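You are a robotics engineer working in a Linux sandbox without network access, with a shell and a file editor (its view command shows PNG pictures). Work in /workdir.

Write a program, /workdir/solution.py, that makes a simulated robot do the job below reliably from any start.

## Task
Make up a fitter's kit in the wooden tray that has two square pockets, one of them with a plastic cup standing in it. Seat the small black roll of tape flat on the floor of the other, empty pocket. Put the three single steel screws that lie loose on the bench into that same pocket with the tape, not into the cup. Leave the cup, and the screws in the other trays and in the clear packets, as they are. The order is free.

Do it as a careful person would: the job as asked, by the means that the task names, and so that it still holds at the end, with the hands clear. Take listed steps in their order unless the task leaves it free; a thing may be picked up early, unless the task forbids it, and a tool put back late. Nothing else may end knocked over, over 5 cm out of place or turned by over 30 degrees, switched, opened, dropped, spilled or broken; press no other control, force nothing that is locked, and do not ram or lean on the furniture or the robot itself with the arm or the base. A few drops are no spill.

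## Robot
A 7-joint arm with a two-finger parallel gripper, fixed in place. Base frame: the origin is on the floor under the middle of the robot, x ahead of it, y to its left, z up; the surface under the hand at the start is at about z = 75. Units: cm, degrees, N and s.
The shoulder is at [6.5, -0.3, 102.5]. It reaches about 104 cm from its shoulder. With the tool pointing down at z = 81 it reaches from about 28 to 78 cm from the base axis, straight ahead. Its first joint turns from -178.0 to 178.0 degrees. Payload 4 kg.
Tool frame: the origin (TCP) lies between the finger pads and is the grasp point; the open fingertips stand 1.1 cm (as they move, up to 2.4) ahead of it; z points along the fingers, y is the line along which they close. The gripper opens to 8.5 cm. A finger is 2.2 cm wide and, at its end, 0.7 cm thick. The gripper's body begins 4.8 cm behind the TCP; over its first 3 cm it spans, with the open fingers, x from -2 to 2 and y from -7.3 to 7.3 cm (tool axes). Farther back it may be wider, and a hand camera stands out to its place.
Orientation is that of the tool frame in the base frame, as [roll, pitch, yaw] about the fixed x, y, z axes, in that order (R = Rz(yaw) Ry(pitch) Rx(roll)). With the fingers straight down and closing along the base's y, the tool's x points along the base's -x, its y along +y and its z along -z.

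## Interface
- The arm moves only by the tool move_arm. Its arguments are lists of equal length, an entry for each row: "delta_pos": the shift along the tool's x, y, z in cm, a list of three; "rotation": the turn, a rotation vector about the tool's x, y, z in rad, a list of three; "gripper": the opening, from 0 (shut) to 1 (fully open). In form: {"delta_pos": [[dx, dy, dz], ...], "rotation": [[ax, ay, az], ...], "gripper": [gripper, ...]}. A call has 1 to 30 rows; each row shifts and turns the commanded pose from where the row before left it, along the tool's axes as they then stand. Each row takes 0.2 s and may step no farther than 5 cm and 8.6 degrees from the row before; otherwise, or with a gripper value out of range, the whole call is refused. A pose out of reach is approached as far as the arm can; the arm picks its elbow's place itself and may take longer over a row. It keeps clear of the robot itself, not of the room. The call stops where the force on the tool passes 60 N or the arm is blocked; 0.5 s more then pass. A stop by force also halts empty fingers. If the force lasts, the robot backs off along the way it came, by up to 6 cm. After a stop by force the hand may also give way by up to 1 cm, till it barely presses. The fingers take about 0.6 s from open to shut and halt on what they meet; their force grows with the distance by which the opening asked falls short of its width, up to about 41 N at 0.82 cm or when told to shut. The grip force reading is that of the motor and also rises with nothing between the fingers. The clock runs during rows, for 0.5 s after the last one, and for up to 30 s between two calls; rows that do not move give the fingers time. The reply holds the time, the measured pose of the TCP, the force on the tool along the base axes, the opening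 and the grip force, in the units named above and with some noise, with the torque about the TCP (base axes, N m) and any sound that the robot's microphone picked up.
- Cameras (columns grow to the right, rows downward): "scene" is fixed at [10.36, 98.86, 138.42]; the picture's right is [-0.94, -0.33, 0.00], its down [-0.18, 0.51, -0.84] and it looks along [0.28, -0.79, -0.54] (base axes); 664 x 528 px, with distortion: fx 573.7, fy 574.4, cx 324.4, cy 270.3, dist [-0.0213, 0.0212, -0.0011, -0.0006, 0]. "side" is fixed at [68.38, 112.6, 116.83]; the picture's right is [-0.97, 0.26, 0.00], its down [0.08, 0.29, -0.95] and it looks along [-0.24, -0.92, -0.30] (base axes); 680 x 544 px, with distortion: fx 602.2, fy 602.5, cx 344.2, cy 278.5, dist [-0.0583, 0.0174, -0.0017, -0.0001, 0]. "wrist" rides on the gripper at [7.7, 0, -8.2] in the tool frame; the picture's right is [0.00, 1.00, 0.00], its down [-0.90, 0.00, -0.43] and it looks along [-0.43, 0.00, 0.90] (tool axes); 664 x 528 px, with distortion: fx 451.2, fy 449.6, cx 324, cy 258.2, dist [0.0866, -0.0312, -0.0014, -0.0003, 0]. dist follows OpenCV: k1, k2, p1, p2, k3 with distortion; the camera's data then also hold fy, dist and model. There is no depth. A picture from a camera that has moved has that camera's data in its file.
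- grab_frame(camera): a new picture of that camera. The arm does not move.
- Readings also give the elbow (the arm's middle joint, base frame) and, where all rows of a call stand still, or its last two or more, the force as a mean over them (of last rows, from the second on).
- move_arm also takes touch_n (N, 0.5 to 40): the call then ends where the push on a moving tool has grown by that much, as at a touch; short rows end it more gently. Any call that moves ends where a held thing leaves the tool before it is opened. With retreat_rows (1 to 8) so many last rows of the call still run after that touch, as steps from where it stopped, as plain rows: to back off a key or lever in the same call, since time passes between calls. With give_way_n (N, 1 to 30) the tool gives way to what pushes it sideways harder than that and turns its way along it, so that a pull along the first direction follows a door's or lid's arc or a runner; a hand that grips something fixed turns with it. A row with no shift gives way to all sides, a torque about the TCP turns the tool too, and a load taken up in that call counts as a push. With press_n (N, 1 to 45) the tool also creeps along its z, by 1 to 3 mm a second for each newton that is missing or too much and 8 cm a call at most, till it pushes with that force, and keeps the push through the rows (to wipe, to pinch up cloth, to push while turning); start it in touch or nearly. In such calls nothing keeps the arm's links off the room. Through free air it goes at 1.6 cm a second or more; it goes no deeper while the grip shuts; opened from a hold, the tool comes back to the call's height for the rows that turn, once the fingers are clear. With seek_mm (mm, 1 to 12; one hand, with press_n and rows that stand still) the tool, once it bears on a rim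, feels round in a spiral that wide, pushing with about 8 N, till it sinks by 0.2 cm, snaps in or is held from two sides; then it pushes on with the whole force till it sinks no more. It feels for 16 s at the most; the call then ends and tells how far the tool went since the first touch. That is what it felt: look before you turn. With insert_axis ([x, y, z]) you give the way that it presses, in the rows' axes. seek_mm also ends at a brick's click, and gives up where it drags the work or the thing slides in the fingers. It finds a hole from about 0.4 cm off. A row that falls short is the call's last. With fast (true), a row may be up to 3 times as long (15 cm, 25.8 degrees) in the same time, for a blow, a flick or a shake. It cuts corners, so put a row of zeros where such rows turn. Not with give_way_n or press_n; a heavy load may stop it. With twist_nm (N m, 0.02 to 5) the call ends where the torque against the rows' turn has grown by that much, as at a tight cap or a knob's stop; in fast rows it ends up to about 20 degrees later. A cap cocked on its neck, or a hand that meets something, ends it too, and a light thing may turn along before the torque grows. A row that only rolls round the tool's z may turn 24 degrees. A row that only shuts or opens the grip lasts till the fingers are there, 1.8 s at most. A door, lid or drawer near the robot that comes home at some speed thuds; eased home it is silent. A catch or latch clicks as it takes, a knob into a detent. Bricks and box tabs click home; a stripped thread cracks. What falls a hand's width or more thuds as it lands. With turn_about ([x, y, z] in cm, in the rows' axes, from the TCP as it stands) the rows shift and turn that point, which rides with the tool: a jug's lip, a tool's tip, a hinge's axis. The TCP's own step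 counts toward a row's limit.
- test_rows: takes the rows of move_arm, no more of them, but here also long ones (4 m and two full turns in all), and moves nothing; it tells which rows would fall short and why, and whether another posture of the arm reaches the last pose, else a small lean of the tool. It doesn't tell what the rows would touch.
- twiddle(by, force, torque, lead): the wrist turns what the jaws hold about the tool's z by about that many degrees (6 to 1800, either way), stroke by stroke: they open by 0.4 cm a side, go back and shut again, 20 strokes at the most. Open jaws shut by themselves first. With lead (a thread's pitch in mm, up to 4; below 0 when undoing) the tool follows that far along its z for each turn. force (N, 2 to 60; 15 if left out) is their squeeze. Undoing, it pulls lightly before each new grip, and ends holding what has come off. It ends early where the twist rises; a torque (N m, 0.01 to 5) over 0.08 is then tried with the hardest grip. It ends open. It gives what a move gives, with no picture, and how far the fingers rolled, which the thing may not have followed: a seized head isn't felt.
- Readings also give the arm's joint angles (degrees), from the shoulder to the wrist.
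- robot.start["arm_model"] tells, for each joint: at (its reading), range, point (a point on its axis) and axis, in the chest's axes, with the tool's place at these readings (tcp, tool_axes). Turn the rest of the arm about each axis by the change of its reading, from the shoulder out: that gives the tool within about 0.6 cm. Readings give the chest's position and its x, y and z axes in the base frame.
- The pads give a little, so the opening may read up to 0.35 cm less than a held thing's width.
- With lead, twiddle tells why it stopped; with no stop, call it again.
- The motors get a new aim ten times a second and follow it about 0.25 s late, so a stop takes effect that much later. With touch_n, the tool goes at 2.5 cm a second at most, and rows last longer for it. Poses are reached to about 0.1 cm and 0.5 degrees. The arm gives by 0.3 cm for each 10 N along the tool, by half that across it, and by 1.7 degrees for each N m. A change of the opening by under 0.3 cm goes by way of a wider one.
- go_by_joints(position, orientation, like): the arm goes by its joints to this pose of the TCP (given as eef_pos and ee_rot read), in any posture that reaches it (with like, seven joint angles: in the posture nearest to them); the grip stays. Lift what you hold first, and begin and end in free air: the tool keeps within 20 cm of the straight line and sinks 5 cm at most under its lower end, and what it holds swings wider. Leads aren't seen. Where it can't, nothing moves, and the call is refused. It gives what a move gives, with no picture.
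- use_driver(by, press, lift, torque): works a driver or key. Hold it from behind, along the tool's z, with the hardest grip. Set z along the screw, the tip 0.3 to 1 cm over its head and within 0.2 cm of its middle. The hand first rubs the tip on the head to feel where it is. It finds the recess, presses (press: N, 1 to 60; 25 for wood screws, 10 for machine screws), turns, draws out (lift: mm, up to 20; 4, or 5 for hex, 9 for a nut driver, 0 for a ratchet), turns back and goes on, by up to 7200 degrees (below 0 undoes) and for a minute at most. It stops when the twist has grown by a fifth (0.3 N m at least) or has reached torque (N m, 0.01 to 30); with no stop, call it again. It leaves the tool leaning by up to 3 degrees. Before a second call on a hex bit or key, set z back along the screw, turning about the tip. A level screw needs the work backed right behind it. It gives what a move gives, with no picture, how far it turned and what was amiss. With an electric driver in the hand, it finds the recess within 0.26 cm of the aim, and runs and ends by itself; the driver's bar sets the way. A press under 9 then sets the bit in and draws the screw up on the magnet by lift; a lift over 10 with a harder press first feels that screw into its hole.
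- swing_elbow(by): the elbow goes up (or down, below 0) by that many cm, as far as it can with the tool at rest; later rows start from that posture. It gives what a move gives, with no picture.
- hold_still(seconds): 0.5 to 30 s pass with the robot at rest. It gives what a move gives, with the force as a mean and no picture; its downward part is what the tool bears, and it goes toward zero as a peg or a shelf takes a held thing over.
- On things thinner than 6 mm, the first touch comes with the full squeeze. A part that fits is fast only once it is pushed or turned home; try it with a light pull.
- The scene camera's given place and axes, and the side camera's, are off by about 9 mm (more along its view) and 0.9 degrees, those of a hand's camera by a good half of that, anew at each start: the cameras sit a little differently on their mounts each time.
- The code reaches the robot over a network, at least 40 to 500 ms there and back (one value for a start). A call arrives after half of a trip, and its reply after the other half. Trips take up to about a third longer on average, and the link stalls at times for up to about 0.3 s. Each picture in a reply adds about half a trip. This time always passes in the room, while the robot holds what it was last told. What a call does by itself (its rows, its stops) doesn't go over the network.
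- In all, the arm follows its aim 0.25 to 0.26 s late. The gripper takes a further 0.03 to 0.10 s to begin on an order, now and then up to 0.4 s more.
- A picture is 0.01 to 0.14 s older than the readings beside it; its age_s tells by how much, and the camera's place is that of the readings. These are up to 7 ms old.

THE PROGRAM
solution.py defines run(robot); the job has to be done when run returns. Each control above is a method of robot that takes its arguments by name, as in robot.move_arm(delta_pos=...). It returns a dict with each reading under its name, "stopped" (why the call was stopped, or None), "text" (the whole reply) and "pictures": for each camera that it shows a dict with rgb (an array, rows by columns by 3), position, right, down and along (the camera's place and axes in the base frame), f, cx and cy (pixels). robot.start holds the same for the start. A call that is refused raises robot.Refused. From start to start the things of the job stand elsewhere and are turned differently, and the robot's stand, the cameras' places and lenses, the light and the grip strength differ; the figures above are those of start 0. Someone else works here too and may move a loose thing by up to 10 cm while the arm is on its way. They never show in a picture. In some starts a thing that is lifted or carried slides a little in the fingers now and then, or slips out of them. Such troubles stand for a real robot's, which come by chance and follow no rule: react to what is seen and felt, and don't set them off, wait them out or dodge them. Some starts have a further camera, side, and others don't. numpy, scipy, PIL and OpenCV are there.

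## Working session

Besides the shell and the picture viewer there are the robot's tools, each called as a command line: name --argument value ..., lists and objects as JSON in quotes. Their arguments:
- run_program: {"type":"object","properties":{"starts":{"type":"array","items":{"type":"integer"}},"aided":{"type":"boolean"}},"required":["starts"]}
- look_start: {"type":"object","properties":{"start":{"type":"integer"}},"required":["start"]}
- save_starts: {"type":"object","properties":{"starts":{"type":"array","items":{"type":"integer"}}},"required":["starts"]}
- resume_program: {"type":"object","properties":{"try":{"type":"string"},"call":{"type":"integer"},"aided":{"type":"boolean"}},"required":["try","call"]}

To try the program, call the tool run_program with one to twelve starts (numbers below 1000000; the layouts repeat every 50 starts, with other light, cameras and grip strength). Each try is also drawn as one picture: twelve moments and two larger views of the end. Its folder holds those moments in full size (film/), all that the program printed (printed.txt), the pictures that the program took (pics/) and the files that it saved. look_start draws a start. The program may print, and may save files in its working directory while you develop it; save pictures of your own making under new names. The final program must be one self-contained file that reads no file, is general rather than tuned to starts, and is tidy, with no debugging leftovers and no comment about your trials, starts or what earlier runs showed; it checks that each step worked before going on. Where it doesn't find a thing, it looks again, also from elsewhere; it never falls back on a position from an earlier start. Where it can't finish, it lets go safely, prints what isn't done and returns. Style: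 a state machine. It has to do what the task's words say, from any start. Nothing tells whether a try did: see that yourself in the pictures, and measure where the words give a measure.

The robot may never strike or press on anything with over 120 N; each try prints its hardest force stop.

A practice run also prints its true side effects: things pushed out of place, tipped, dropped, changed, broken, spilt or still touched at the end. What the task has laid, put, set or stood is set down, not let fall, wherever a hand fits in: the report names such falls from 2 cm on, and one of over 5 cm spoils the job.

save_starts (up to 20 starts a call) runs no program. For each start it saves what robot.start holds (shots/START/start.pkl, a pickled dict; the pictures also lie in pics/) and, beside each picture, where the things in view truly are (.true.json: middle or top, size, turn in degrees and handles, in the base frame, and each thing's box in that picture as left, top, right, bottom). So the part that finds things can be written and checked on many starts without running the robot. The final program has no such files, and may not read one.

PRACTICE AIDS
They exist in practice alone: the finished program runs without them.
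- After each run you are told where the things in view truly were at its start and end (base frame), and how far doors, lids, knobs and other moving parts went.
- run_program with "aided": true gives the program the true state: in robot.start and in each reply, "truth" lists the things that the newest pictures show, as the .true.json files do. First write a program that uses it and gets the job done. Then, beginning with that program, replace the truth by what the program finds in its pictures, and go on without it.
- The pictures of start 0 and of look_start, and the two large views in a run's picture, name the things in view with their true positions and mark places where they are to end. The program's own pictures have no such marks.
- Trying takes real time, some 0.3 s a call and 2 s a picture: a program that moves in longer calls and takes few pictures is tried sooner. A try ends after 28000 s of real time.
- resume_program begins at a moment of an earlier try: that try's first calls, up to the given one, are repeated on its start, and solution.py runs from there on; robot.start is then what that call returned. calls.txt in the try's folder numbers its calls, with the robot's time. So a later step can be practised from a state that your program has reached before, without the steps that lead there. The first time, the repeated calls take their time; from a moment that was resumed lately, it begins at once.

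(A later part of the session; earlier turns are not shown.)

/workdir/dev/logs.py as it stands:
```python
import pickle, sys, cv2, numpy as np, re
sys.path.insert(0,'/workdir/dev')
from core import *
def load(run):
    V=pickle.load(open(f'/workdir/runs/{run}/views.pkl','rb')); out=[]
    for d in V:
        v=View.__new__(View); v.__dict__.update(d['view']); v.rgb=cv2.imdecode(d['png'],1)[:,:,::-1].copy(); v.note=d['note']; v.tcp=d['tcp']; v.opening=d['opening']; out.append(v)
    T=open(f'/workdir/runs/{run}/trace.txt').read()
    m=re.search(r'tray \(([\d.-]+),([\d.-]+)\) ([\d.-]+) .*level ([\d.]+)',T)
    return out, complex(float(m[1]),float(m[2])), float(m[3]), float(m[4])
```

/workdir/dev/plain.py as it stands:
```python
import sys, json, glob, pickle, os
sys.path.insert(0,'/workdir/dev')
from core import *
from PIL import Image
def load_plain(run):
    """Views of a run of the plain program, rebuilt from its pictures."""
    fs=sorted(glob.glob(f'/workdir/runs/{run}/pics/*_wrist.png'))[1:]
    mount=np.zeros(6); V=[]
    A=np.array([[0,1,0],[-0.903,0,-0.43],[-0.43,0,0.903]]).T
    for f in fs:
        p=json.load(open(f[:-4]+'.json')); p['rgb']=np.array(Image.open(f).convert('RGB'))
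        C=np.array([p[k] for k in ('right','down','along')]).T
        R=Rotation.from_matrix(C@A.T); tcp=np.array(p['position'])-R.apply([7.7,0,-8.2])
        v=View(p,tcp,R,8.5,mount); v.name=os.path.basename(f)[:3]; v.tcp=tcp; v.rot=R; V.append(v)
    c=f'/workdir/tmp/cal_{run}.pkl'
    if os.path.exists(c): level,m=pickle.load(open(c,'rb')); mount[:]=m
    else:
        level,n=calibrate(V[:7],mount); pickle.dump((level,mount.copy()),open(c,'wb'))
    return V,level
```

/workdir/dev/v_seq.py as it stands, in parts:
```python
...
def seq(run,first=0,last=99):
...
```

```bash
cd /workdir; sed -n 1,520p dev/core.py
```

```text
"""Make up a fitter's kit: the roll of tape and the three loose screws go into the tray's empty pocket.

The job is a state machine (class Job): each state is a method that returns the next one.
Units are cm, degrees and N. A place on the bench is a complex number, x + iy in the base frame.
Heights are counted from the level, the top of the mat that covers most of the bench.
"""
from collections import namedtuple
from itertools import combinations

import cv2
import numpy as np
from scipy.ndimage import map_coordinates, maximum_filter
from scipy.optimize import least_squares, minimize
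from scipy.signal import fftconvolve
from scipy.spatial.transform import Rotation, Slerp

# The robot.
BASE_AXIS = 6 + 0j
SHOULDER_HEIGHT = 102.5
WRIST_TO_TCP = 30.95
SHORTEST_STRETCH, LONGEST_STRETCH = 27.0, 71.4
NEAREST_RADIUS = 26.0
SHUT, FULL_OPENING = 0.1, 8.5
FINGER_HALF_WIDTH = 1.1
LEAST_ROOM, AMPLE_ROOM = 0.2, 0.7
UP = np.array([0.0, 0.0, 1.0])

# The things.
ROUGH_LEVEL = 75.2
SCREW_COUNT = 3
TAPE_RADIUS, HOLE_RADIUS, TAPE_HEIGHT = 2.4, 1.33, 1.8
POCKET_HALF, WALL, TRAY_BACK = 4.33, 0.78, 13.0
FLOOR_HEIGHT, RIM_HEIGHT = 0.5, 5.5
CUP_RADIUS, CUP_HEIGHT = 3.1, 8.0

# Heights of the fingertips.
HOVER_HEIGHT, CARRY_HEIGHT, AIM_HEIGHT, LOOK_HEIGHT = 6.5, 7.6, 10.3, 11.8

# Openings: to go round a thing, to hold it, the least while it is held, the range of a sound grip, and to let it go.
Grip = namedtuple('Grip', 'round hold least sound most release')
TAPE_GRIP = Grip(6.8, 3.8, 4.3, 4.5, 5.2, 5.3)
SCREW_GRIP = Grip(2.9, 1.6, 1.68, 1.755, 1.95, 2.3)

# Stations for the hand's camera: radius, bearing, height, tilt and spin of the tool.
OVERVIEW = [(66, 62, 33, 30, 0), (42, 62, 37, 25, 0), (48, 36, 37, 25, 0), (66, 10, 35, 36, 0)]
SLANTED = [(72, 10, 21, 25, -60), (66, 14, 21, 45, 0), (58, 32, 24, 20, 45)]
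FARTHER = [(60, 50, 26, 28, 0), (76, 72, 26, 35, 0), (55, 88, 33, 25, 0), (36, 52, 24, 10, 0),
           (42, 5, 37, 25, 0), (70, 36, 33, 36, 0), (60, -25, 35, 33, 0)]

Tray = namedtuple('Tray', 'place heading score cup')
Lane = namedtuple('Lane', 'heading length tilt')      # a screw is drawn against the heading
Sighting = namedtuple('Sighting', 'place heading score fresh', defaults=[False])


# ---------------------------------------------------------------- geometry

def turn(degrees):
    return np.exp(1j * np.radians(degrees))


def wrap(degrees, span=360):
    return (degrees + span / 2) % span - span / 2


def point(place, z):
    return np.stack([np.real(place), np.imag(place), np.broadcast_to(z, np.shape(place))], -1)


def place_of(p):
    return p[..., 0] + 1j * p[..., 1]


def radius(place):
    return abs(place - BASE_AXIS)


def bearing(place):
    return np.angle(place - BASE_AXIS, deg=True)


def polar(distance, degrees):
    return BASE_AXIS + distance * turn(degrees)


def tip_ahead(opening):
    """How far the fingertips stand ahead of the TCP; they swing on an arc as they shut."""
    return np.sqrt(5.75 ** 2 - (opening / 2 - 0.55) ** 2) - 3.3


def lean(heading, tilt, spin=0):
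    """Fingers down and tilted toward the heading; with no spin they shut across that heading."""
    upright = Rotation.from_euler('xyz', [180, 0, heading + spin], degrees=True)
    return Rotation.from_rotvec(np.radians(tilt) * point(turn(heading - 90), 0)) * upright


def tip_pose(place, z, rotation, opening):
    """The pose of the TCP that puts the middle of the fingertips at this place and height."""
    return point(place, z) - tip_ahead(opening) * rotation.apply(UP), rotation


def stretch(pose):
    """The distance from the shoulder to the wrist."""
    wrist = pose[0] - WRIST_TO_TCP * pose[1].apply(UP)
    return np.hypot(radius(place_of(wrist)) - 0.5, wrist[2] - SHOULDER_HEIGHT)


def least_tilt(place, z, heading, at_least=0):
    """The smallest tilt toward the heading with which the fingertips get there, or None."""
    for tilt in range(at_least, 48):
        if SHORTEST_STRETCH <= stretch(tip_pose(place, z, lean(heading, tilt), 1.8)) <= LONGEST_STRETCH:
            return tilt
    return None


# ---------------------------------------------------------------- pictures

class View:
    """A picture of the hand's camera. The mount is that camera's error: a shift and a rotation vector."""

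    def __init__(self, picture, tcp, rotation, opening, mount):
        self.rgb, self.mount = picture['rgb'], mount
        self.lens = np.array([[picture['f'], 0, picture['cx']],
                              [0, picture.get('fy', picture['f']), picture['cy']], [0, 0, 1.0]])
        self.distortion = np.array(picture.get('dist', np.zeros(5)), float)
        self.origin = np.array(picture['position'], float)
        self.axes = Rotation.from_matrix(np.array([picture[k] for k in ('right', 'down', 'along')]).T).as_matrix()
        end, inner = tip_ahead(opening) + 0.1, opening / 2 - 0.1
        pad = [(1.25, inner + y, z) for y, z in ((0, end), (0.95, end), (2, end - 2.6), (2.3, -4.8), (0, -4.8))]
        links = [(2, inner + y, z) for y in (0.3, 4.6) for z in (end - 4.6, -4.8)]
        self.fingers = [tcp + rotation.apply([(k * x, side * y, z) for x, y, z in part for k in (-1, 1)])
                        for part in (pad, links) for side in (-1, 1)]

    def camera(self):
        return (self.origin + self.axes @ self.mount[:3],
                self.axes @ Rotation.from_rotvec(self.mount[3:]).as_matrix())

    def rays(self, pixels):
        xy = cv2.undistortPoints(np.array(pixels, float).reshape(-1, 1, 2), self.lens, self.distortion)[:, 0]
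        return np.c_[xy, np.ones(len(xy))]

    def land(self, rays, z):
        """Where these rays of the camera meet the level plane z."""
        origin, axes = self.camera()
        rays = rays @ axes.T
        return place_of(origin + rays * (z - origin[2]) / np.minimum(rays[:, 2:], -0.5))

    def project(self, points):
        origin, axes = self.camera()
        local = (points - origin) @ axes
        x, y = (local[..., k] / np.maximum(local[..., 2], 0.1) for k in (0, 1))
        r2 = np.minimum(x * x + y * y, 1.5)
        k1, k2, p1, p2, k3 = self.distortion
        gain = 1 + r2 * (k1 + r2 * (k2 + r2 * k3))
        u = x * gain + 2 * p1 * x * y + p2 * (r2 + 2 * x * x)
        v = y * gain + 2 * p2 * x * y + p1 * (r2 + 2 * y * y)
        return np.stack([u, v], -1) * self.lens.diagonal()[:2] + self.lens[:2, 2]

    def unhidden(self):
        """The pixels that the fingers don't cover."""
        mask = np.ones(self.rgb.shape[:2], np.uint8)
        for part in self.fingers:
            cv2.fillConvexPoly(mask, cv2.convexHull(self.project(part).astype(np.int32)), 0)
        return mask

    def bounds(self, z):
        rows, columns = self.rgb.shape[:2]
        corners = self.land(self.rays([(0, 0), (columns, 0), (0, rows), (columns, rows)]), z)
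        return complex(corners.real.min(), corners.imag.min()), complex(corners.real.max(), corners.imag.max())


def around(place, half):
    return place - half * (1 + 1j), place + half * (1 + 1j)


class Plan:
    """A view laid flat on the level plane z, with so many pixels to the cm; in a tray's frame if one is given."""

    def __init__(self, view, z, scale, bounds=None, frame=None):
        low, high = bounds or view.bounds(z)
        self.scale = scale
        xs, ys = np.arange(low.real, high.real, 1 / scale), np.arange(low.imag, high.imag, 1 / scale)
        self.places = xs[:, None] + 1j * ys
        places = frame.place + self.places * turn(frame.heading) if frame else self.places
        pixels = view.project(point(places, z)).astype(np.float32)
        self.rgb = cv2.remap(view.rgb, pixels, None, cv2.INTER_LINEAR, borderMode=cv2.BORDER_REPLICATE)
        self.seen = cv2.remap(view.unhidden(), pixels, None, cv2.INTER_NEAREST)

    def tones(self, blur):
        """Colours on a log scale, so that differences don't depend on the light."""
        return np.log(cv2.GaussianBlur(self.rgb.astype(np.float32), (0, 0), blur * self.scale) + 20)

    def ground(self):
        """The tones with all that is as thin as a screw left out."""
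        return np.log(cv2.medianBlur(self.rgb, int(1.3 * self.scale) | 1) + np.float32(20))

    def edges(self, power, blur, faint):
        """Directions of the edges as complex numbers: signed with power 1, regardless of sign with power 2."""
        dx, dy = np.gradient(self.tones(blur), 1 / self.scale, axis=(0, 1))
        slope = (dx + 1j * dy) ** power
        return slope.mean(2) / (np.abs(slope).mean(2) + faint ** power) * self.seen

    def sample(self, field, places):
        index = (places - self.places[0, 0]) * self.scale
        return map_coordinates(field, [index.real, index.imag], order=1)

    def sweep(self, field, offsets, weights=1.0):
        """For every place, the weighted mean of the field at these offsets from it."""
        half = int(np.abs(offsets).max() * self.scale) + 2
        kernel = np.zeros((2 * half + 1, 2 * half + 1), np.asarray(weights).dtype)
        index = np.rint(half * (1 + 1j) - offsets * self.scale)
        np.add.at(kernel, (index.real.astype(int), index.imag.astype(int)), weights / len(offsets))
        return fftconvolve(field, kernel, 'same').real

    def peaks(self, score, least, apart, most):
        found = np.nonzero((score >= maximum_filter(score, int(apart * self.scale) | 1)) & (score > least))
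        return sorted(zip(*found), key=lambda at: -score[at])[:most]


def circle(size):
    return size * turn(np.arange(0, 360, 3.75))


def refine(score, place, heading, step):
    """The nearby place and heading with the best score, and that score."""
    start = np.array([place.real, place.imag, heading])
    options = dict(initial_simplex=np.vstack([start, start + np.diag([step, step, 3])]), xatol=0.01, fatol=1e-4)
    best = minimize(lambda x: -score(complex(x[0], x[1]), x[2]), start, method='Nelder-Mead', options=options)
    return complex(best.x[0], best.x[1]), best.x[2], -best.fun


def calibrate(views, mount):
    """Set the mount so that a spot seen from several stations lands on one place.

    Returns the level on which those spots lie and how many of them agree.
    """
    sift, features, pairs = cv2.SIFT_create(2500, contrastThreshold=0.02), [], []
    mount[:] = 0
    for view in views:
        keys, looks = sift.detectAndCompute(cv2.cvtColor(view.rgb, cv2.COLOR_RGB2GRAY), view.unhidden())
        if len(keys) < 10:
            continue
        rays = view.rays([key.pt for key in keys])
        for other, other_rays, other_looks in features:
            matches = [a for a, b in cv2.BFMatcher().knnMatch(looks, other_looks, k=2) if a.distance < 0.8 * b.distance]
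            mine, theirs = rays[[m.queryIdx for m in matches]], other_rays[[m.trainIdx for m in matches]]
            near = np.abs(view.land(mine, ROUGH_LEVEL) - other.land(theirs, ROUGH_LEVEL)) < 3
            pairs.append((view, mine[near], other, theirs[near]))
        features.append((view, rays, looks))
    if not pairs:
        return ROUGH_LEVEL, 0

    def gaps(x):
        mount[:], z = x[:6], ROUGH_LEVEL + x[6]
        return np.concatenate([a.land(a_rays, z) - b.land(b_rays, z) for a, a_rays, b, b_rays in pairs])

    x, spread = np.zeros(7), np.array([0.5, 0.5, 0.5, 0.012, 0.012, 0.012, 0.5])
    for scale in (1, 0.5, 0.25, 0.12, 0.06, 0.04, 0.04):
        weights = scale / (scale ** 2 + np.abs(gaps(x)) ** 2)
        x = least_squares(lambda y: np.r_[(gaps(y) * weights).view(float), y / spread], x, x_scale=spread).x
    return ROUGH_LEVEL + x[6], np.sum(np.abs(gaps(x)) < 0.1)


def tray_outline():
    """Points on the edges of the tray's rim, from the empty pocket's middle, with normals toward the pale wood."""
    middle = POCKET_HALF + WALL / 2
    rails = [(-POCKET_HALF + side * middle * 1j, TRAY_BACK + side * middle * 1j) for side in (-1, 1)]
    rails += [(side * middle - POCKET_HALF * 1j, side * middle + POCKET_HALF * 1j) for side in (-1, 1)]
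    offsets, normals = [], []
    for a, b in rails:
        line = np.linspace(a, b, int(abs(b - a) * 4))
        for outward in np.array([1j, -1j]) * (b - a) / abs(b - a):
            offsets.append(line + outward * WALL / 2)
            normals.append(np.full(len(line), -outward))
    return np.concatenate(offsets), np.concatenate(normals)


def fit_tray(view, level, place, heading):
    """Fit the rim near a rough pose, and rate the cup's rim in the pocket behind."""
    offsets, normals = tray_outline()
    plan = Plan(view, level + RIM_HEIGHT, 12, around(place, 16))
    for blur in (0.25, 0.08):
        field = plan.edges(1, blur, 0.55)
        fit = lambda p, h: np.mean(plan.sample(field, p + offsets * turn(h)) / (normals * turn(h))).real
        place, heading, score = refine(fit, place, heading, 0.2)
    score /= max(0.5, plan.sample(plan.seen, place + offsets * turn(heading)).mean())
    behind = place + (POCKET_HALF + WALL + TRAY_BACK) / 2 * turn(heading)
    plan = Plan(view, level + CUP_HEIGHT, 10, around(behind, 5.5))
    cup = plan.sweep(plan.edges(2, 0.1, 0.3), circle(CUP_RADIUS), circle(1) ** -2).max()
    return Tray(place, wrap(heading), score, cup)


def list_trays(view, level, headings):
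    """The best fits of the rim in a view, near any of these headings."""
    offsets, normals = tray_outline()
    plan = Plan(view, level + RIM_HEIGHT, 4)
    field = plan.edges(1, 0.2, 0.35)
    scores = np.array([plan.sweep(field, offsets * turn(h), 1 / (normals * turn(h))) for h in headings])
    return [fit_tray(view, level, plan.places[at], headings[scores.argmax(0)[at]])
            for at in plan.peaks(scores.max(0), 0.2, 3, 3)]


def find_tray(views, level):
    """The empty pocket of the tray that has the cup in its other pocket, or None."""
    found = [tray for view in views for tray in list_trays(view, level, np.arange(0, 360, 4))
             if tray.score > 0.55 and tray.cup > 0.6]
    return max(found, key=lambda tray: tray.score + tray.cup, default=None)


def follow_tray(view, level, tray, turned_by=8):
    """The best fit of the rim at or near a known pose."""
    found = list_trays(view, level, tray.heading + np.arange(-turned_by, turned_by + 1, 4))
    found.append(fit_tray(view, level, tray.place, tray.heading))
    return max(found, key=lambda fit: fit.score - 0.01 * abs(fit.place - tray.place))


def find_tapes(view, z, bounds=None):
    """Rings with the tape's outer and inner edge whose top lies at z, the best first."""
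    plan = Plan(view, z, 14, bounds)
    soft, sharp = plan.edges(2, 0.09, 0.11), plan.edges(2, 0.07, 0.45)
    rings, weights = [circle(TAPE_RADIUS), circle(HOLE_RADIUS)], circle(1) ** -2
    score = np.min([plan.sweep(soft, ring, weights) for ring in rings], 0)
    fit = lambda p, _: sum(np.mean(plan.sample(sharp, p + ring) * weights).real for ring in rings)
    return [Sighting(refine(fit, plan.places[at], 0, 0.1)[0], 0, score[at]) for at in plan.peaks(score, 0.3, 3, 3)]


def steel_map(plan):
    """How much whiter or greyer than its ground each spot is, and how much it differs from it at all."""
    here, ground = plan.tones(0.035), plan.ground()
    whiter = here.min(2) - ground.min(2)
    greyer = np.ptp(ground, axis=2) - np.ptp(here, axis=2)
    unshaded = np.clip(2 - 2 * (ground.max(2) - here.max(2)), 0, 1)
    steel = np.maximum(np.maximum(whiter, 1.2 * greyer * unshaded), 0)
    return steel / (steel + 0.5), np.abs(here - ground).mean(2)


def change_map(plan, earlier):
    """How much each spot stands out from its ground with a colour that an earlier plan doesn't show close to it."""
    now, before = plan.tones(0.05), earlier.tones(0.05)
    ground = plan.ground()
    before += cv2.GaussianBlur(ground - earlier.ground(), (0, 0), plan.scale)
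    change = np.linalg.norm(now - ground, axis=2) * earlier.seen
    for shift in [(a, b) for a in (-3, -1, 0, 1, 3) for b in (-3, -1, 0, 1, 3)]:
        change = np.minimum(change, np.linalg.norm(now - np.roll(before, shift, (0, 1)), axis=2))
    return change / (change + 0.15), change


def find_screws(view, z, bounds=None, earlier=None, lone=True):
    """Bars of a screw's size at the height z, the best first.

    They are told by their steel colour or, given an earlier view from the same station, by being new.
    They must lie clear of other things or, if they need not be lone, be without any tint, which takes a close view.
    """
    bounds = bounds or view.bounds(z)
    plan = Plan(view, z, 14, bounds)
    signal, clutter = change_map(plan, Plan(earlier, z, 14, bounds)) if earlier else steel_map(plan)
    if not lone:
        signal *= np.clip(2.5 - 5 * np.ptp(plan.tones(0.035), axis=2), 0, 1)
    piece = (np.linspace(-0.27, 0.27, 7)[:, None] + np.array([-0.07j, 0, 0.07j])).ravel()
    thirds = np.array([-0.58, 0, 0.58])
    beside = np.r_[thirds + 0.6j, thirds - 0.6j, -1.4, 1.4]
    headings, scores = np.arange(0, 180, 12), []
    for heading in headings:
        mean = plan.sweep(signal, piece * turn(heading)).astype(np.float32)
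        on, off = ([np.roll(mean, (-round(d.real), -round(d.imag)), (0, 1))
                    for d in offsets * turn(heading) * plan.scale] for offsets in (thirds, beside))
        scores.append((np.min(on, 0) + np.mean(on, 0)) / 2 - np.max(off, 0))
    score = np.max(scores, 0) - 3 * lone * plan.sweep(clutter, np.r_[circle(1.3), circle(1.6), circle(1.9)])
    score *= cv2.erode(plan.seen, np.ones((15, 15), np.uint8))
    best = np.argmax(scores, 0)

    body = (thirds[:, None] + piece).ravel()
    halo = np.r_[body + 0.45j, body - 0.45j, np.tile(np.r_[piece / 2 - 1.12, piece / 2 + 1.12], 2)]
    signal, tone = cv2.GaussianBlur(signal, (0, 0), 0.8), plan.tones(0.1).mean(2)
    mean_of = lambda field, offsets, p, h: plan.sample(field, p + offsets * turn(h)).mean()
    found = []
    for at in plan.peaks(score, 0.02, 1.5, 12):
        place, heading, _ = refine(lambda p, h: mean_of(signal, body, p, h) - mean_of(signal, halo, p, h),
                                   plan.places[at], headings[best[at]], 0.1)
        left, right = (mean_of(tone, body + side, place, heading) for side in (0.7j, -0.7j))
        on_an_edge = 0.2 * abs(left - right) if lone and not earlier else 0
        found.append(Sighting(place, heading, score[at] - on_an_edge, bool(earlier)))
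    return sorted(found, key=lambda screw: -screw.score)


def rate_lanes(view, level, place, lanes):
    """For each lane through the place, how much of it, and of its far end, doesn't look like open ground."""
    plan = Plan(view, level, 8, around(place, max(lane.length for lane in lanes) + 6))
    tones, distance = plan.tones(0.3), np.abs(plan.places - place)
    strange = np.where(plan.seen, np.abs(tones - np.median(tones[distance < 2], 0)).max(2) > 0.45, 0.3)
    strange *= (1 - strange[distance < 4].mean()) ** 3      # colour tells little on patterned ground
    thin = 8.0 * plan.seen * (np.abs(plan.tones(0.06) - plan.ground()).max(2) > 0.2) * (distance > 1.1)

    def rate(lane):
        spots = (np.arange(-lane.length - 2, 4, 0.2)[:, None] + 1j * np.arange(-2.4, 2.5, 0.2)).ravel()
        marks = plan.sample(strange + thin, place + spots * turn(lane.heading))
        return marks.mean() + marks[np.abs(spots + lane.length) < 2.4].mean()

    return np.array([rate(lane) for lane in lanes])


def find_obstacles(view, others, level, place):
    """Points on the edges of what stands up round a place.

    A spot's height is the one at which the other views show its pattern too.
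    """
    plan = Plan(view, level, 8, around(place, 12))
    ground, origin = point(plan.places, level), view.camera()[0]
    upward = (origin - ground) / (origin[2] - level)
    local_mean = lambda field: cv2.GaussianBlur(field, (0, 0), 0.35 * plan.scale)

    def pattern(seer, height):
        pixels = seer.project(ground + height * upward).astype(np.float32)
        tone = np.log(cv2.remap(seer.rgb, pixels, None, cv2.INTER_LINEAR).mean(2, np.float32) + 20)
        detail = cv2.GaussianBlur(tone, (0, 0), 0.7) - local_mean(tone)
        seen = cv2.erode(cv2.remap(seer.unhidden(), pixels, None, cv2.INTER_NEAREST), np.ones((9, 9), np.uint8))
        return detail * seen, np.sqrt(local_mean(detail ** 2) + 1e-3), seen

    def likeness_at(height):
        theirs = [pattern(other, height) for other in others]
        alike = [local_mean(mine * detail) / (contrast * strength) for detail, strength, _ in theirs]
        return np.sum(np.maximum(alike, 0) ** 2, 0) / np.maximum(sum(seen for *_, seen in theirs), 3)

    mine, contrast, _ = pattern(view, 0)
    heights = np.arange(-0.4, 5.7, 0.2)
    likeness = np.array([likeness_at(height) for height in heights])
    best = heights[likeness.argmax(0)]
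    raised = (best > 0.3) & (likeness.max(0) > np.maximum(0.14 + 0.06 * best, likeness[heights < 0.1].max(0) + 0.03))
    on_an_edge = np.hypot(*np.gradient(mine, 1 / plan.scale)) > 0.6
    return (ground + best[..., None] * upward)[raised & on_an_edge]


def finger_room(obstacles, poses, opening):
    """The least gap between the obstacles and the fingers in these poses, leaving out a few stray points."""
    gaps = np.full(len(obstacles), np.inf)
    for tcp, rotation in poses:
        x, y, z = ((obstacles - tcp) @ rotation.as_matrix()).T
        behind = tip_ahead(opening) - z
        outside = opening / 2 + np.interp(behind, [0, 2.6, 4.2, 4.6], [0.75, 1.9, 2, 4.6])
        gaps = np.minimum(gaps, np.max([np.abs(x) - FINGER_HALF_WIDTH, np.abs(y) - outside, -behind], 0))
    return np.sort(np.r_[gaps, [AMPLE_ROOM] * 6])[5]


def new_bar_map(plan, earlier):
    """For every place, how clearly a thin pale bar lies there that an earlier plan doesn't show."""
    disc = cv2.getStructuringElement(cv2.MORPH_ELLIPSE, (9, 9))
    now, before = (cv2.morphologyEx(each.tones(0.04).min(2), cv2.MORPH_TOPHAT, disc) for each in (plan, earlier))
    gain = np.clip(now - cv2.dilate(before, np.ones((5, 5), np.uint8)), 0, 0.3)
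    bar = (np.linspace(-0.6, 0.6, 13)[:, None] + np.array([-0.04j, 0.04j])).ravel()
    return np.max([plan.sweep(gain, bar * turn(heading)) for heading in range(0, 180, 12)], 0)


# ---------------------------------------------------------------- the hand

class Hindered(Exception):
    """A move through free air didn't get where it should."""


class Dropped(Exception):
    """The held thing has left the fingers."""


class Hand:
    def __init__(self, robot):
        self.robot, self.asked, self.load, self.mount = robot, FULL_OPENING, None, np.zeros(6)
        self.read(robot.start)

    def read(self, reply):
        self.tcp = np.array(reply['eef_pos'], float)
        self.rotation = Rotation.from_euler('xyz', reply['ee_rot'], degrees=True)
        self.opening, self.stopped = reply['opening'], reply.get('stopped')
        if self.load and self.opening < self.load.least:
            self.load = None
            raise Dropped

    @property
    def tip(self):
        return self.tcp + tip_ahead(self.opening) * self.rotation.apply(UP)

    def send(self, poses, step, rests=0, **options):
        """Go through these poses in straight lines. At a stop, wait there to feel whether the load is still held."""
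        shifts, turns, tcp, rotation = [], [], self.tcp, self.rotation
        for goal, facing in poses:
            twist = (rotation.inv() * facing).as_rotvec()
            rows = int(max(np.linalg.norm(goal - tcp) / step, np.degrees(np.linalg.norm(twist)) / 8)) + 1
            for _ in range(rows):
                shifts.append(rotation.inv().apply((goal - tcp) / rows).tolist())
                turns.append((twist / rows).tolist())
                rotation = rotation * Rotation.from_rotvec(twist / rows)
            tcp = goal
        shifts, turns = shifts + [[0, 0, 0]] * rests, turns + [[0, 0, 0]] * rests
        for first in range(0, len(shifts), 30):
            part = slice(first, first + 30)
            self.read(self.robot.move_arm(delta_pos=shifts[part], rotation=turns[part],
                                          gripper=[self.asked / FULL_OPENING] * len(shifts[part]), **options))
            if self.stopped:
                if self.load:
                    self.read(dict(self.robot.hold_still(seconds=0.5), stopped=self.stopped))
                break

    def move(self, *poses, step=4.0):
        """Go through free air and check the arrival."""
        for _ in range(3):
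            self.send(poses, step)
            if np.linalg.norm(self.tcp - poses[-1][0]) < 0.8:
                return
            poses = poses[np.argmin([np.linalg.norm(self.tcp - pose[0]) for pose in poses]):]
            if self.stopped and 'left the tool' not in self.stopped:
                break
        raise Hindered

    def feel(self, pose, step):
        """Go gently toward the pose and stop at a touch."""
        self.send([pose], step, touch_n=2.5)

    def rise(self, z):
        """Bring the fingertips up to z, drawing in as far as the reach asks."""
        if self.tip[2] < z - 0.3:
            tcp = self.tcp + (z - self.tip[2]) * UP
            while stretch((tcp, self.rotation)) > LONGEST_STRETCH and radius(place_of(tcp)) > 40:
                tcp -= point(0.5 * turn(bearing(place_of(tcp))), 0)
```

```bash
cd /workdir; sed -n 520,1011p dev/core.py
```

```text
                tcp -= point(0.5 * turn(bearing(place_of(tcp))), 0)
            self.move((tcp, self.rotation), step=2.5)

    def swing(self, pose, step=4.0):
        """Go to the pose on an arc round the base."""
        start, end = (np.array([radius(place_of(p)), bearing(place_of(p)), p[2]]) for p in (self.tcp, pose[0]))
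        facing = Slerp([0, 1], Rotation.concatenate([self.rotation, pose[1]]))
        count = int(abs(end[1] - start[1]) / 10) + 1
        stages = [(start + (end - start) * share, facing(share)) for share in np.linspace(0, 1, count + 1)[1:]]
        self.move(*[(point(polar(r, b), z), rotation) for (r, b, z), rotation in stages], step=step)

    def unfold(self, pose):
        """Go to the pose with the elbow up and the last joint in the middle of its range."""
        try:
            self.read(self.robot.go_by_joints(
                position=pose[0].tolist(), orientation=pose[1].as_euler('xyz', degrees=True).tolist(),
                like=[float(bearing(place_of(pose[0]))), 15, 0, 85, 0, 55, 0]))
        except self.robot.Refused:
            self.swing(pose)

    def set_opening(self, opening):
        self.asked = opening
        self.send([(self.tcp, self.rotation)], 1, rests=2)

    def take(self, grip, lenient):
        """Shut the fingers, and tell whether what they hold has the right width."""
        self.set_opening(grip.hold)
        self.load = grip if (grip.least if lenient else grip.sound) < self.opening < grip.most else None
        return self.load is not None

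    def release(self):
        """Open a little, and wait till the fingers have done so."""
        self.load, self.asked = None, self.load.release
        self.send([(self.tcp + 0.1 * UP, self.rotation)], 1, rests=2)
        for _ in range(3):
            if self.opening < self.asked - 0.15:
                self.read(self.robot.hold_still(seconds=0.5))

    def look(self):
        """Let the arm settle and take a picture."""
        self.read(self.robot.hold_still(seconds=0.8))
        picture = self.robot.grab_frame(camera='wrist')['pictures']['wrist']
        return View(picture, self.tcp, self.rotation, self.opening, self.mount)


# ---------------------------------------------------------------- the job

class Job:
    def __init__(self, robot):
        self.hand = Hand(robot)
        self.level = ROUGH_LEVEL
        self.first_views = {}       # station -> the first view from there
        self.tray = None
        self.pocket_plan = None     # the pocket as it was last seen from above
        self.tape_spot = None       # where in the pocket the tape is seated
        self.screws_in_pocket = 0
        self.left_inside = False    # whether the last thing left the fingers deep in the pocket
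        self.sightings = []         # where the kind of thing that is next may lie, the best first
        self.in_vain = []           # places where it was sought in vain, once for each time
        self.losses = []            # places where one went missing
        self.target = self.target_view = self.missed_at = None
        self.obstacles = None       # points on what stands up round the target
        self.tilt = self.tape_offset = 0
        self.searches = self.misses = self.drags = self.balks = self.hindrances = 0

    def run(self):
        state = self.survey
        for _ in range(250):
            try:
                state = state()
            except Dropped:
                state = self.after_drop
            except (Hindered, self.hand.robot.Refused):
                state = self.after_hindrance
            if state is None:
                break
        self.finish()

    @property
    def tape_is_next(self):
        return self.tape_spot is None

    @property
    def touched(self):
        """Whether the fingers have been at the target already."""
        return self.misses > 0 or self.drags > 0

    def in_tray_frame(self, place):
        return (place - self.tray.place) / turn(self.tray.heading)

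    def in_pocket(self, place, margin=0.0):
        local = self.in_tray_frame(place)
        return max(abs(local.real), abs(local.imag)) < POCKET_HALF + margin

    def in_tray(self, place, margin=0.0):
        local, wall = self.in_tray_frame(place), WALL + margin
        return -POCKET_HALF - wall < local.real < TRAY_BACK + wall and abs(local.imag) < POCKET_HALF + wall

    def hand_is_inside(self):
        return self.in_pocket(place_of(self.hand.tip), -1) and self.hand.tip[2] < self.level + RIM_HEIGHT - 1.5

    def pocket_pose(self, along, height, tilt, opening):
        """A pose on the tray's middle line; along counts from the pocket's middle toward the cup."""
        place = self.tray.place + along * turn(self.tray.heading)
        way = bearing(self.tray.place)
        heading = way + wrap(self.tray.heading - way, 90)
        return tip_pose(place, self.level + height, lean(heading, tilt), opening)

    def pocket_tilt(self, along):
        """The least tilt with which the hand gets in and out of the pocket there."""
        for tilt in range(6, 32):
            if stretch(self.pocket_pose(along, CARRY_HEIGHT, tilt, 1.8)) <= LONGEST_STRETCH:
                return tilt
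        raise Hindered

    def pinch_room(self, place, heading):
        """The room that the fingers have at the ends of a screw that lies so."""
        pose = tip_pose(place, self.level - 0.2, lean(heading + 90, 0), SCREW_GRIP.round)
        return finger_room(self.obstacles, [pose], SCREW_GRIP.round)

    def drag_pose(self, lane, along, height):
        """The shut fingertips, with the edge that draws the target so far beyond it."""
        place, to_middle = self.target.place, FINGER_HALF_WIDTH * turn(lane.tilt)
        rotation = lean(lane.heading, lane.tilt, 180 if abs(lane.heading - bearing(place)) > 90 else 0)
        return tip_pose(place + (along + to_middle.real) * turn(lane.heading), self.level + height + to_middle.imag,
                        rotation, SHUT)

    def list_lanes(self):
        """The lanes that the hand reaches, that keep off the tray, and that bring a far screw nearer."""
        place, lanes = self.target.place, []
        for heading in bearing(place) + np.arange(-180, 180, 15):
            tilt = least_tilt(place + 3 * turn(heading), self.level + HOVER_HEIGHT, heading)
            for length in np.unique(np.clip(radius(place) - 68.5, [2.5, 4, 5.5], 8)):
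                start, end = place + 3 * turn(heading), place - length * turn(heading)
                if (tilt is not None and radius(end) < max(68, radius(place) - 0.65 * length)
                        and not self.in_tray(start, 2) and not self.in_tray(end, 2)):
                    lanes.append(Lane(heading, length, tilt))
        return lanes

    def lane_cost(self, lane):
        """Grows with the room that the fingers lack on the way and for a pinch at the end, and with distance."""
        stages = [(2.4, 2)] + [(along, -0.2) for along in np.linspace(2.4, 0.6 - lane.length, 6)]
        end = self.target.place - (lane.length - 0.3) * turn(lane.heading)
        on_the_way = finger_room(self.obstacles, [self.drag_pose(lane, *stage) for stage in stages], SHUT)
        at_the_end = np.mean([self.pinch_room(end, lane.heading + lie) for lie in (45, 90, 135)])
        lack = 2 * (AMPLE_ROOM - on_the_way) ** 2 + (AMPLE_ROOM - at_the_end)
        return lack + (lane.length + max(radius(end) - 66, 0)) / 30

    def update_tray(self, view, turned_by=8):
        tray = follow_tray(view, self.level, self.tray, turned_by)
        if tray.score > 0.55:
            self.tray = tray

    def go_over(self, pose, opening=FULL_OPENING):
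        self.hand.rise(self.level + AIM_HEIGHT)
        self.hand.asked = opening
        self.hand.swing(pose)

    def visit(self, stations):
        """Take a view from each station."""
        self.hand.rise(self.level + 22)
        self.hand.asked, views = FULL_OPENING, {}
        for station in stations:
            distance, way, height, tilt, spin = station
            pose = point(polar(distance, way), ROUGH_LEVEL + height), lean(way, tilt, spin)
            if not views:
                self.hand.unfold(pose)
            self.hand.swing(pose)
            views[station] = self.hand.look()
            self.first_views.setdefault(station, views[station])
        return views

    def detect(self, view, bounds=None, **options):
        """Sightings of the kind of thing that is next, as far as they can be meant."""
        if self.tape_is_next:
            found = find_tapes(view, self.level + TAPE_HEIGHT - 0.1, bounds)
        else:
            found = [s for s in find_screws(view, self.level + 0.1, bounds, **options) if not self.in_tray(s.place)]
        return [s for s in found if radius(s.place) > NEAREST_RADIUS
                and least_tilt(s.place, self.level + LOOK_HEIGHT, bearing(s.place)) is not None]

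    def recognise(self, view, expected):
        """What a close view shows at or near the expected place, or None. A screw that has moved needn't be lone."""
        off = lambda sighting: abs(sighting.place - expected.place)

        def plausible(reach, likely, sure, **options):
            return [s for s in self.detect(view, around(expected.place, 12), **options)
                    if off(s) < reach and s.score > (likely if off(s) < 0.8 else sure)]

        if self.tape_is_next:
            return min(plausible(12, 0.45, 0.6), key=off, default=None)
        found = plausible(3 if expected.fresh else 12, 0.15, 0.22)
        if not found and (expected.fresh or self.touched):
            found = plausible(3 if self.touched else 0.8, 0.09, 0.16, lone=False)[:1]
        return min(found, key=off, default=None)

    def new_screws(self, views):
        """Bars that have turned up near a loss. Two views must agree, and the poorer one gives the score."""
        found = [(station, sighting) for station, view in views.items() if self.first_views[station] is not view
                 for place in self.losses
                 for sighting in self.detect(view, around(place, 11), earlier=self.first_views[station])]
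        return [a._replace(score=min(a.score, b.score))
                for (here, a), (there, b) in combinations(found, 2) if here != there and abs(a.place - b.place) < 0.6]

    def trust(self, sighting):
        """A sighting's score, weighed by whether it is new and by what was tried there."""
        return sighting.score + 0.05 * sighting.fresh - 0.12 * sum(abs(sighting.place - p) < 1 for p in self.in_vain)

    def list_sightings(self, views):
        found = [sighting for view in views.values() for sighting in self.detect(view)]
        if not self.tape_is_next:
            found += self.new_screws(views)
        least = (0.66 if self.tape_is_next else 0.3) - 0.05 * min(self.searches, 2)
        self.sightings = []
        for sighting in sorted(found, key=self.trust, reverse=True):
            if self.trust(sighting) > least and all(abs(sighting.place - s.place) > 1.2 for s in self.sightings):
                self.sightings.append(sighting)

    # The states.

    def survey(self):
        """Look the bench over, calibrate the camera, and find the tray and the tape."""
        for stations in (OVERVIEW + SLANTED, FARTHER):
            self.visit(stations)
            self.level, agreeing = calibrate(list(self.first_views.values()), self.hand.mount)
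            self.tray = find_tray(self.first_views.values(), self.level)
            if self.tray and agreeing > 100:
                self.list_sightings(self.first_views)
                return self.choose
        print('The tray with the cup was not found.')
        return None

    def search(self):
        """Look for the next thing afresh, from more stations if that was in vain before."""
        if self.searches == 4:
            return None
        self.searches += 1
        self.list_sightings(self.visit(OVERVIEW + SLANTED + (FARTHER if self.searches > 1 else [])))
        return self.choose

    def choose(self):
        if not self.tape_is_next and self.screws_in_pocket == SCREW_COUNT:
            return None
        if not self.sightings:
            return self.search
        self.target = self.sightings.pop(0)
        self.misses = self.drags = self.balks = 0
        return self.inspect

    def inspect(self):
        """Measure the target from close above."""
        expected, way = self.target, bearing(self.target.place)
        if self.tape_is_next and self.in_pocket(expected.place):
            return self.check_pocket
        if self.misses > 5 or self.drags > 9:
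            self.in_vain += [expected.place] * 2
            return self.choose
        place, z = expected.place - 2 * turn(way), self.level + LOOK_HEIGHT
        tilt = least_tilt(place, z, way, 20 if radius(place) > 40 else 8)
        self.go_over(tip_pose(place, z, lean(way, tilt or 0), FULL_OPENING))
        self.target_view = self.hand.look()
        nearest = self.recognise(self.target_view, expected)
        if nearest:
            self.target = nearest._replace(fresh=expected.fresh)
            self.sightings = [s for s in self.sightings if abs(s.place - nearest.place) > 1.2]
            if abs(nearest.place - expected.place) > 5:
                return self.inspect
        elif not (expected.fresh and expected.score > 0.21) or self.touched:
            self.in_vain.append(expected.place)
            if not expected.fresh:
                self.losses.append(expected.place)
            return self.search if self.touched else self.choose
        return self.size_up

    def size_up(self):
        """See what stands round the target, and decide how to take it."""
        place, own_size = self.target.place, TAPE_RADIUS + 1 if self.tape_is_next else 1.3
        points = find_obstacles(self.target_view, self.first_views.values(), self.level, place)
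        self.obstacles = points[np.abs(place_of(points) - place) > own_size]
        if self.tape_is_next:
            return self.grip_tape
        too_far = least_tilt(place, self.level + HOVER_HEIGHT, bearing(place)) != 0
        awkward = self.missed_at is not None and abs(place - self.missed_at) < 1
        cramped = self.pinch_room(place, self.target.heading) < LEAST_ROOM
        return self.drag_screw if (too_far or awkward or cramped) and self.drags < 7 else self.pinch_screw

    def grip_tape(self):
        """Grip the roll from outside, tilted as the hand will be in the pocket.

        The ways round with the most room come first, and each miss tries another.
        """
        place, way = self.target.place, bearing(self.target.place)

        def pose_for(heading, tilt, height):
            return tip_pose(place + 0.5 * turn(heading), self.level + height, lean(heading, tilt), 2 * TAPE_RADIUS)

        def room(option):
            return finger_room(self.obstacles, [pose_for(*option, height) for height in (0.8, 2, 3)], TAPE_GRIP.round)

        options = [(way + swerve, least_tilt(place, self.level + HOVER_HEIGHT, way + swerve, self.pocket_tilt(0)))
                   for swerve in (0, -45, 45, -80, 80)]
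        options = sorted([(heading, tilt) for heading, tilt in options if tilt is not None], key=room, reverse=True)
        if not options:
            self.in_vain += [place] * 2
            return self.choose
        options = [option for option in options if room(option) > LEAST_ROOM] or options
        heading, self.tilt = options[self.misses % len(options)]
        pose_at = lambda height: pose_for(heading, self.tilt, height)
        self.hand.asked = TAPE_GRIP.round
        self.hand.move(pose_at(HOVER_HEIGHT))
        self.hand.feel(pose_at(0.8), 0.5)
        astride = self.hand.tcp[2] < pose_at(1.3 + 0.3 * self.misses)[0][2]
        return self.lift(astride and self.hand.take(TAPE_GRIP, self.misses > 2), TAPE_GRIP, pose_at(HOVER_HEIGHT))

    def pinch_screw(self):
        """Feel for the ground and pinch the screw from end to end, which needs only a light grip."""
        place, way = self.target.place, bearing(self.target.place)
        tilt = least_tilt(place, self.level + HOVER_HEIGHT, way) or 0
        rotation = lean(way, tilt, wrap(self.target.heading + 90 - way, 180))
        pose_at = lambda height: tip_pose(place, self.level + height, rotation, SCREW_GRIP.round)
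        self.hand.asked = SCREW_GRIP.round
        self.hand.move(pose_at(HOVER_HEIGHT))
        self.hand.feel(pose_at(0.8), 0.5)
        if not self.hand.stopped:
            self.hand.feel(pose_at(-0.8), 0.2)
        grounded = self.hand.tip[2] < self.level + (1.2 if self.target.fresh else 0.5) + 0.03 * tilt
        if grounded and (self.misses or self.hand.tip[2] > self.level + 0.12):
            self.hand.set_opening(2.1)      # off whatever lies beside the screw
            self.hand.feel((self.hand.tcp - 0.4 * UP, self.hand.rotation), 0.1)
        held = grounded and self.hand.take(SCREW_GRIP, self.misses > 2)
        self.missed_at = None if held else place
        return self.lift(held, SCREW_GRIP, pose_at(HOVER_HEIGHT))

    def lift(self, held, grip, pose):
        """Come up with the thing, or without it to try again."""
        if not held:
            self.misses += 1
            self.hand.set_opening(grip.round)
        self.hand.move(pose, step=1.5)
        return self.carry if held else self.inspect

    def drag_screw(self):
        """Draw a screw along a free lane with the shut fingertips, to open ground where the upright hand reaches."""
        hand, place, lanes = self.hand, self.target.place, self.list_lanes()
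        self.drags, self.missed_at = self.drags + 1, None
        if not lanes:
            return self.pinch_screw
        costs = rate_lanes(self.target_view, self.level, place, lanes) + [self.lane_cost(lane) for lane in lanes]
        lane = lanes[np.argmin(costs)]
        pose_at = lambda height: self.drag_pose(lane, 1.8, height)
        ahead, rotation, hand.asked = turn(lane.heading), pose_at(0)[1], SHUT
        hand.move(pose_at(HOVER_HEIGHT))
        hand.feel(pose_at(0.8), 0.5)
        if not hand.stopped:
            hand.feel(pose_at(-0.8), 0.2)
        if hand.tcp[2] < pose_at(0.5)[0][2]:
            hand.send([(hand.tcp - point((lane.length + 1.2) * ahead, 0), rotation)], 0.6, press_n=2)
            self.target = self.target._replace(place=place - lane.length * ahead, fresh=False)
        else:
            self.drags += 3
        hand.move((hand.tcp + point(0.6 * ahead, 2), rotation), step=1.5)
        return self.inspect

    def release_spot(self):
        """Where along the tray the fingertips let go: the tape toward the near wall, the screws away from the tape."""
        if self.tape_is_next:
            return np.clip(-1.3 - self.tape_offset, -1.5, 0.5)
        return 2.9 - 0.2 * self.screws_in_pocket if self.tape_spot.real < 1 else -1.2

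    def carry(self):
        """Carry the thing low, round the base, to just short of the tray and then above it."""
        hand, opening = self.hand, self.hand.opening
        self.tape_offset = -0.5
        needed = self.pocket_tilt(max(self.release_spot(), 0))
        self.tilt = max(needed, min(self.tilt, 22)) if self.tape_is_next else needed
        gate = self.pocket_pose(-12, CARRY_HEIGHT, self.tilt, opening)
        hand.rise(self.level + CARRY_HEIGHT)
        way = bearing(place_of(hand.tip))
        hand.move((point(polar(radius(place_of(gate[0])), way), gate[0][2]), lean(way, self.tilt)), step=3.5)
        hand.swing(gate, step=3.5)
        return self.aim

    def aim(self):
        """Make sure of where the tray is, and of how the tape sits in the fingers."""
        hand = self.hand
        hand.move(self.pocket_pose(-11, AIM_HEIGHT, 35, hand.opening), step=3)
        view = hand.look()
        tray = follow_tray(view, self.level, self.tray)
        if tray.score < (0.4 if self.balks else 0.55) or abs(tray.place - self.tray.place) > 2.5:
            hand.move(self.pocket_pose(-8 - 2 * self.balks, 22 + 3 * self.balks, 38, hand.opening))
            self.update_tray(hand.look(), 60)
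            self.balks += 1
            return self.aim if self.balks < 4 else None
        self.tray = tray
        if self.tape_is_next:
            tip = place_of(hand.tip)
            for tape in find_tapes(view, hand.tip[2] + 0.9, around(tip, 4.5))[:1]:
                self.tape_offset = ((tape.place - tip) / turn(tray.heading)).real
        return self.set_down

    def set_down(self):
        """Go down into the pocket till something touches, and let go there."""
        hand, along = self.hand, self.release_spot()
        self.tilt = max(self.tilt, self.pocket_tilt(along))
        opening = hand.opening
        pose_at = lambda height: self.pocket_pose(along, height, self.tilt, opening)
        clearance = 0.8 if self.tape_is_next else 0.15 + FINGER_HALF_WIDTH * np.sin(np.radians(self.tilt))
        way_in = ([(0, CARRY_HEIGHT), (0.8 * along, 5.9)] if self.tape_is_next
                  else [(-2, CARRY_HEIGHT - 0.5), (-1, 5), (0.8 * along, 4)])
        hand.move(*[self.pocket_pose(*spot, self.tilt, opening) for spot in way_in], step=2.2)
        hand.feel(pose_at(FLOOR_HEIGHT + clearance), 0.5)
        short = hand.tip[2] - (self.level + FLOOR_HEIGHT + clearance)
        self.left_inside = self.hand_is_inside()
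        if short > 1.1 + 0.6 * self.balks or not self.left_inside:
            self.balks += 1
            hand.move(pose_at(CARRY_HEIGHT), step=2)
            return self.aim if self.balks < 4 else None
        hand.release()
        hand.move(pose_at(CARRY_HEIGHT), step=2)
        return self.check_pocket

    def check_pocket(self):
        """Look into the pocket: is the tape flat on its floor, and has the screw come in?

        One screw can hide another, so a screw also counts if the fingers felt it till they were deep in the pocket.
        """
        self.go_over(self.pocket_pose(-1.5, LOOK_HEIGHT + 1, max(30, self.pocket_tilt(0)), FULL_OPENING))
        view, floor, brought_tape = self.hand.look(), self.level + FLOOR_HEIGHT, self.tape_is_next
        self.update_tray(view)
        plan = Plan(view, floor + 0.2, 14, around(0, 6), self.tray)
        earlier, self.pocket_plan = self.pocket_plan, plan
        tapes = find_tapes(view, floor + TAPE_HEIGHT, around(self.tray.place, 6.5))
        seated = [tape for tape in tapes if tape.score > 0.6 and self.in_pocket(tape.place, -2)]
        self.tape_spot = self.in_tray_frame(seated[0].place) if seated else None
        if not brought_tape:
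            inside = np.maximum(np.abs(plan.places.real), np.abs(plan.places.imag)) < POCKET_HALF - 0.2
            if not self.left_inside and new_bar_map(plan, earlier)[inside].max() < 0.13:
                return self.search
            self.screws_in_pocket, self.searches = self.screws_in_pocket + 1, 0
        if not seated:
            return self.search
        if not self.left_inside:
            print(f'Not set down: {"the tape" if brought_tape else "a screw"} slipped and fell into the pocket.')
        if brought_tape:
            self.in_vain, self.losses, self.searches = [], [], 0
            self.list_sightings(self.first_views)
        return self.choose

    def after_drop(self):
        """Look for what has slipped out, beginning below the fingers."""
        place, self.in_vain, self.searches = place_of(self.hand.tip), [], 0
        self.losses.append(place)
        self.left_inside = self.hand_is_inside()
        self.hand.rise(self.level + CARRY_HEIGHT)
        if self.in_pocket(place, 2):
            return self.check_pocket
        if not self.tape_is_next:
            return self.search
        self.target, self.misses, self.balks = Sighting(place, 0, 1), 0, 0
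        return self.inspect

    def after_hindrance(self):
        """Get clear and take up the job again."""
        self.hindrances += 1
        if self.hindrances > 4:
            return None
        self.hand.rise(self.level + LOOK_HEIGHT)
        if self.tray is None:
            return self.survey
        return self.carry if self.hand.load else self.search

    def finish(self):
        """Put back what is still held, take the hand clear, and tell what isn't done."""
        hand = self.hand
        try:
            if hand.load:
                place, way = self.target.place, bearing(self.target.place)
                rotation = lean(way, least_tilt(place, self.level + AIM_HEIGHT, way) or 0)
                self.go_over(tip_pose(place, self.level + AIM_HEIGHT, rotation, hand.opening), hand.asked)
                hand.feel(tip_pose(place, self.level, rotation, hand.opening), 0.4)
                hand.release()
            hand.rise(self.level + 22)
        except (Dropped, Hindered, hand.robot.Refused):
            print('The hand could not be taken clear.')
        if self.tape_is_next:
            print('Not done: the tape is not seated in the pocket.')
        if self.screws_in_pocket < SCREW_COUNT:
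            print(f'Not done: only {self.screws_in_pocket} of {SCREW_COUNT} screws are in the pocket.')


def run(robot):
    Job(robot).run()
```

```bash
cd /workdir; ls runs | tail -30; cat dev/v_seq.py; for s in 546 522 526 541; do echo == $s; ls runs/034_start$s; cat runs/034_start$s/printed.txt | tail -20; done
```

```text
029_start34
029_start35
029_start36
029_start37
029_start38
029_start39
029_start40
029_start41
029_start42
029_start43
030_start42
031_start44
031_start45
031_start46
031_start47
031_start48
031_start49
032_start148
032_start198
032_start98
033_start520
033_start526
033_start534
033_start537
034_start520
034_start522
034_start526
034_start539
034_start541
034_start546
import sys,re; sys.path.insert(0,'/workdir/dev')
from plain import *
import logs
def seq(run,first=0,last=99):
    V,tray,_,level=logs.load(run); T=open(f'/workdir/runs/{run}/trace.txt').read()
    T=T[T.rindex('SURVEY'):]; tiles=[]
    for m in re.finditer(r'view (\d+)\n  target \(([\d.-]+),([\d.-]+)\) ([\d.-]+) .*\nSIZE_UP.*\n  obstacles \d+ room ([\d.-]+)\n(\w+)[^\n]*\n((?:   t.*\n)*)',T):
        v=V[int(m[1])]; p=complex(float(m[2]),float(m[3])); im=Plan(v,level,20,around(p,7)).rgb[:280,:280].copy()
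        tips=[complex(float(a),float(b)) for a,b,z in re.findall(r'tip \[ *([\d.]+) +([\d.]+) +([\d.]+)',m[7]) if float(z)<76.3]
        px=lambda q:(int((q-p).imag*20+140),int((q-p).real*20+140))
        if m[6]=='DRAG_SCREW' and len(tips)>1: cv2.arrowedLine(im,px(tips[0]),px(tips[-1]),(0,255,255),1)
        cv2.line(im,px(p+1.5*turn(float(m[4]))),px(p+2.2*turn(float(m[4]))),(255,0,0),1); cv2.line(im,px(p-1.5*turn(float(m[4]))),px(p-2.2*turn(float(m[4]))),(255,0,0),1)
        cv2.putText(im,'%s v%s %s r%s'%(run[9:],m[1],m[6][:4],m[5]),(3,14),0,0.45,(0,255,0),1); tiles.append(im)
    return tiles[first:last]
def sheet(T,f,n=7):
    T=T+[np.zeros_like(T[0])]*(-len(T)%n)
    Image.fromarray(np.vstack([np.hstack(T[i:i+n]) for i in range(0,len(T),n)])).save(f)
if __name__=='__main__':
    sheet([t for a in sys.argv[1:] for t in seq(a.split(':')[0],*map(int,a.split(':')[1:]))],'/tmp/seq.png')
== 546
calls.txt
film
film.png
pics
printed.txt
solution.py
trace.txt
views.pkl
Not set down: the tape slipped and fell into the pocket.
Not done: only 2 of 3 screws are in the pocket.
V | i  T c a s k | i  p c PLANT(40.56,27.66)-44 | i  p c PLANT(29.05,32.30)106 | i  p c PLANT(45.03,30.64)49 V | i k | i  p c a s k | i  p i  d i i  p c a s k | SEARCH | SEARCH | SEARCH | SEARCH | SEARCH .
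== 522
calls.txt
film
film.png
pics
printed.txt
solution.py
trace.txt
views.pkl
Not set down: the tape slipped and fell into the pocket.
V | i  T c a s k | i  p c PLANT(40.28,27.12)-26 | i  p c PLANT(29.46,33.14)115 | i  p c PLANT(43.62,30.41)56 V | i k | i  p i  d i  p c a s k | i  p c a s k | i  d i  p c a s k | .
== 526
calls.txt
film
film.png
pics
printed.txt
solution.py
trace.txt
views.pkl
Not set down: the tape slipped and fell into the pocket.
V | i  T c a s k | i  p c PLANT(39.92,22.68)-17 | i  p c PLANT(31.96,27.30)81 | i  p c PLANT(44.55,25.81)126 V | i k | i  p c a s k | i  d i  d i  d i  p c a s k | i  d i  d i  p i  p i  p i  p i  p i  p i | SEARCH | SEARCH | i  d i  p c a s k | .
== 541
calls.txt
film
film.png
pics
printed.txt
solution.py
trace.txt
views.pkl
Not set down: the tape slipped and fell into the pocket.
V | i  T c a s k | i  d i  p c PLANT(40.17,32.71)-15 | i  p c PLANT(32.00,37.62)66 | i  p c PLANT(42.63,35.76)103 V | i k | i  p c a s k | i  d i  d i  d i  p c a s k | i  d i  p c a s k | .
```

```bash
cd /workdir; python3 dev/v_seq.py 034_start546 034_start522 034_start526 034_start541; python3 -c "
from PIL import Image; print(Image.open('/tmp/seq.png').size)"
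```

```text
(1960, 1400)
```

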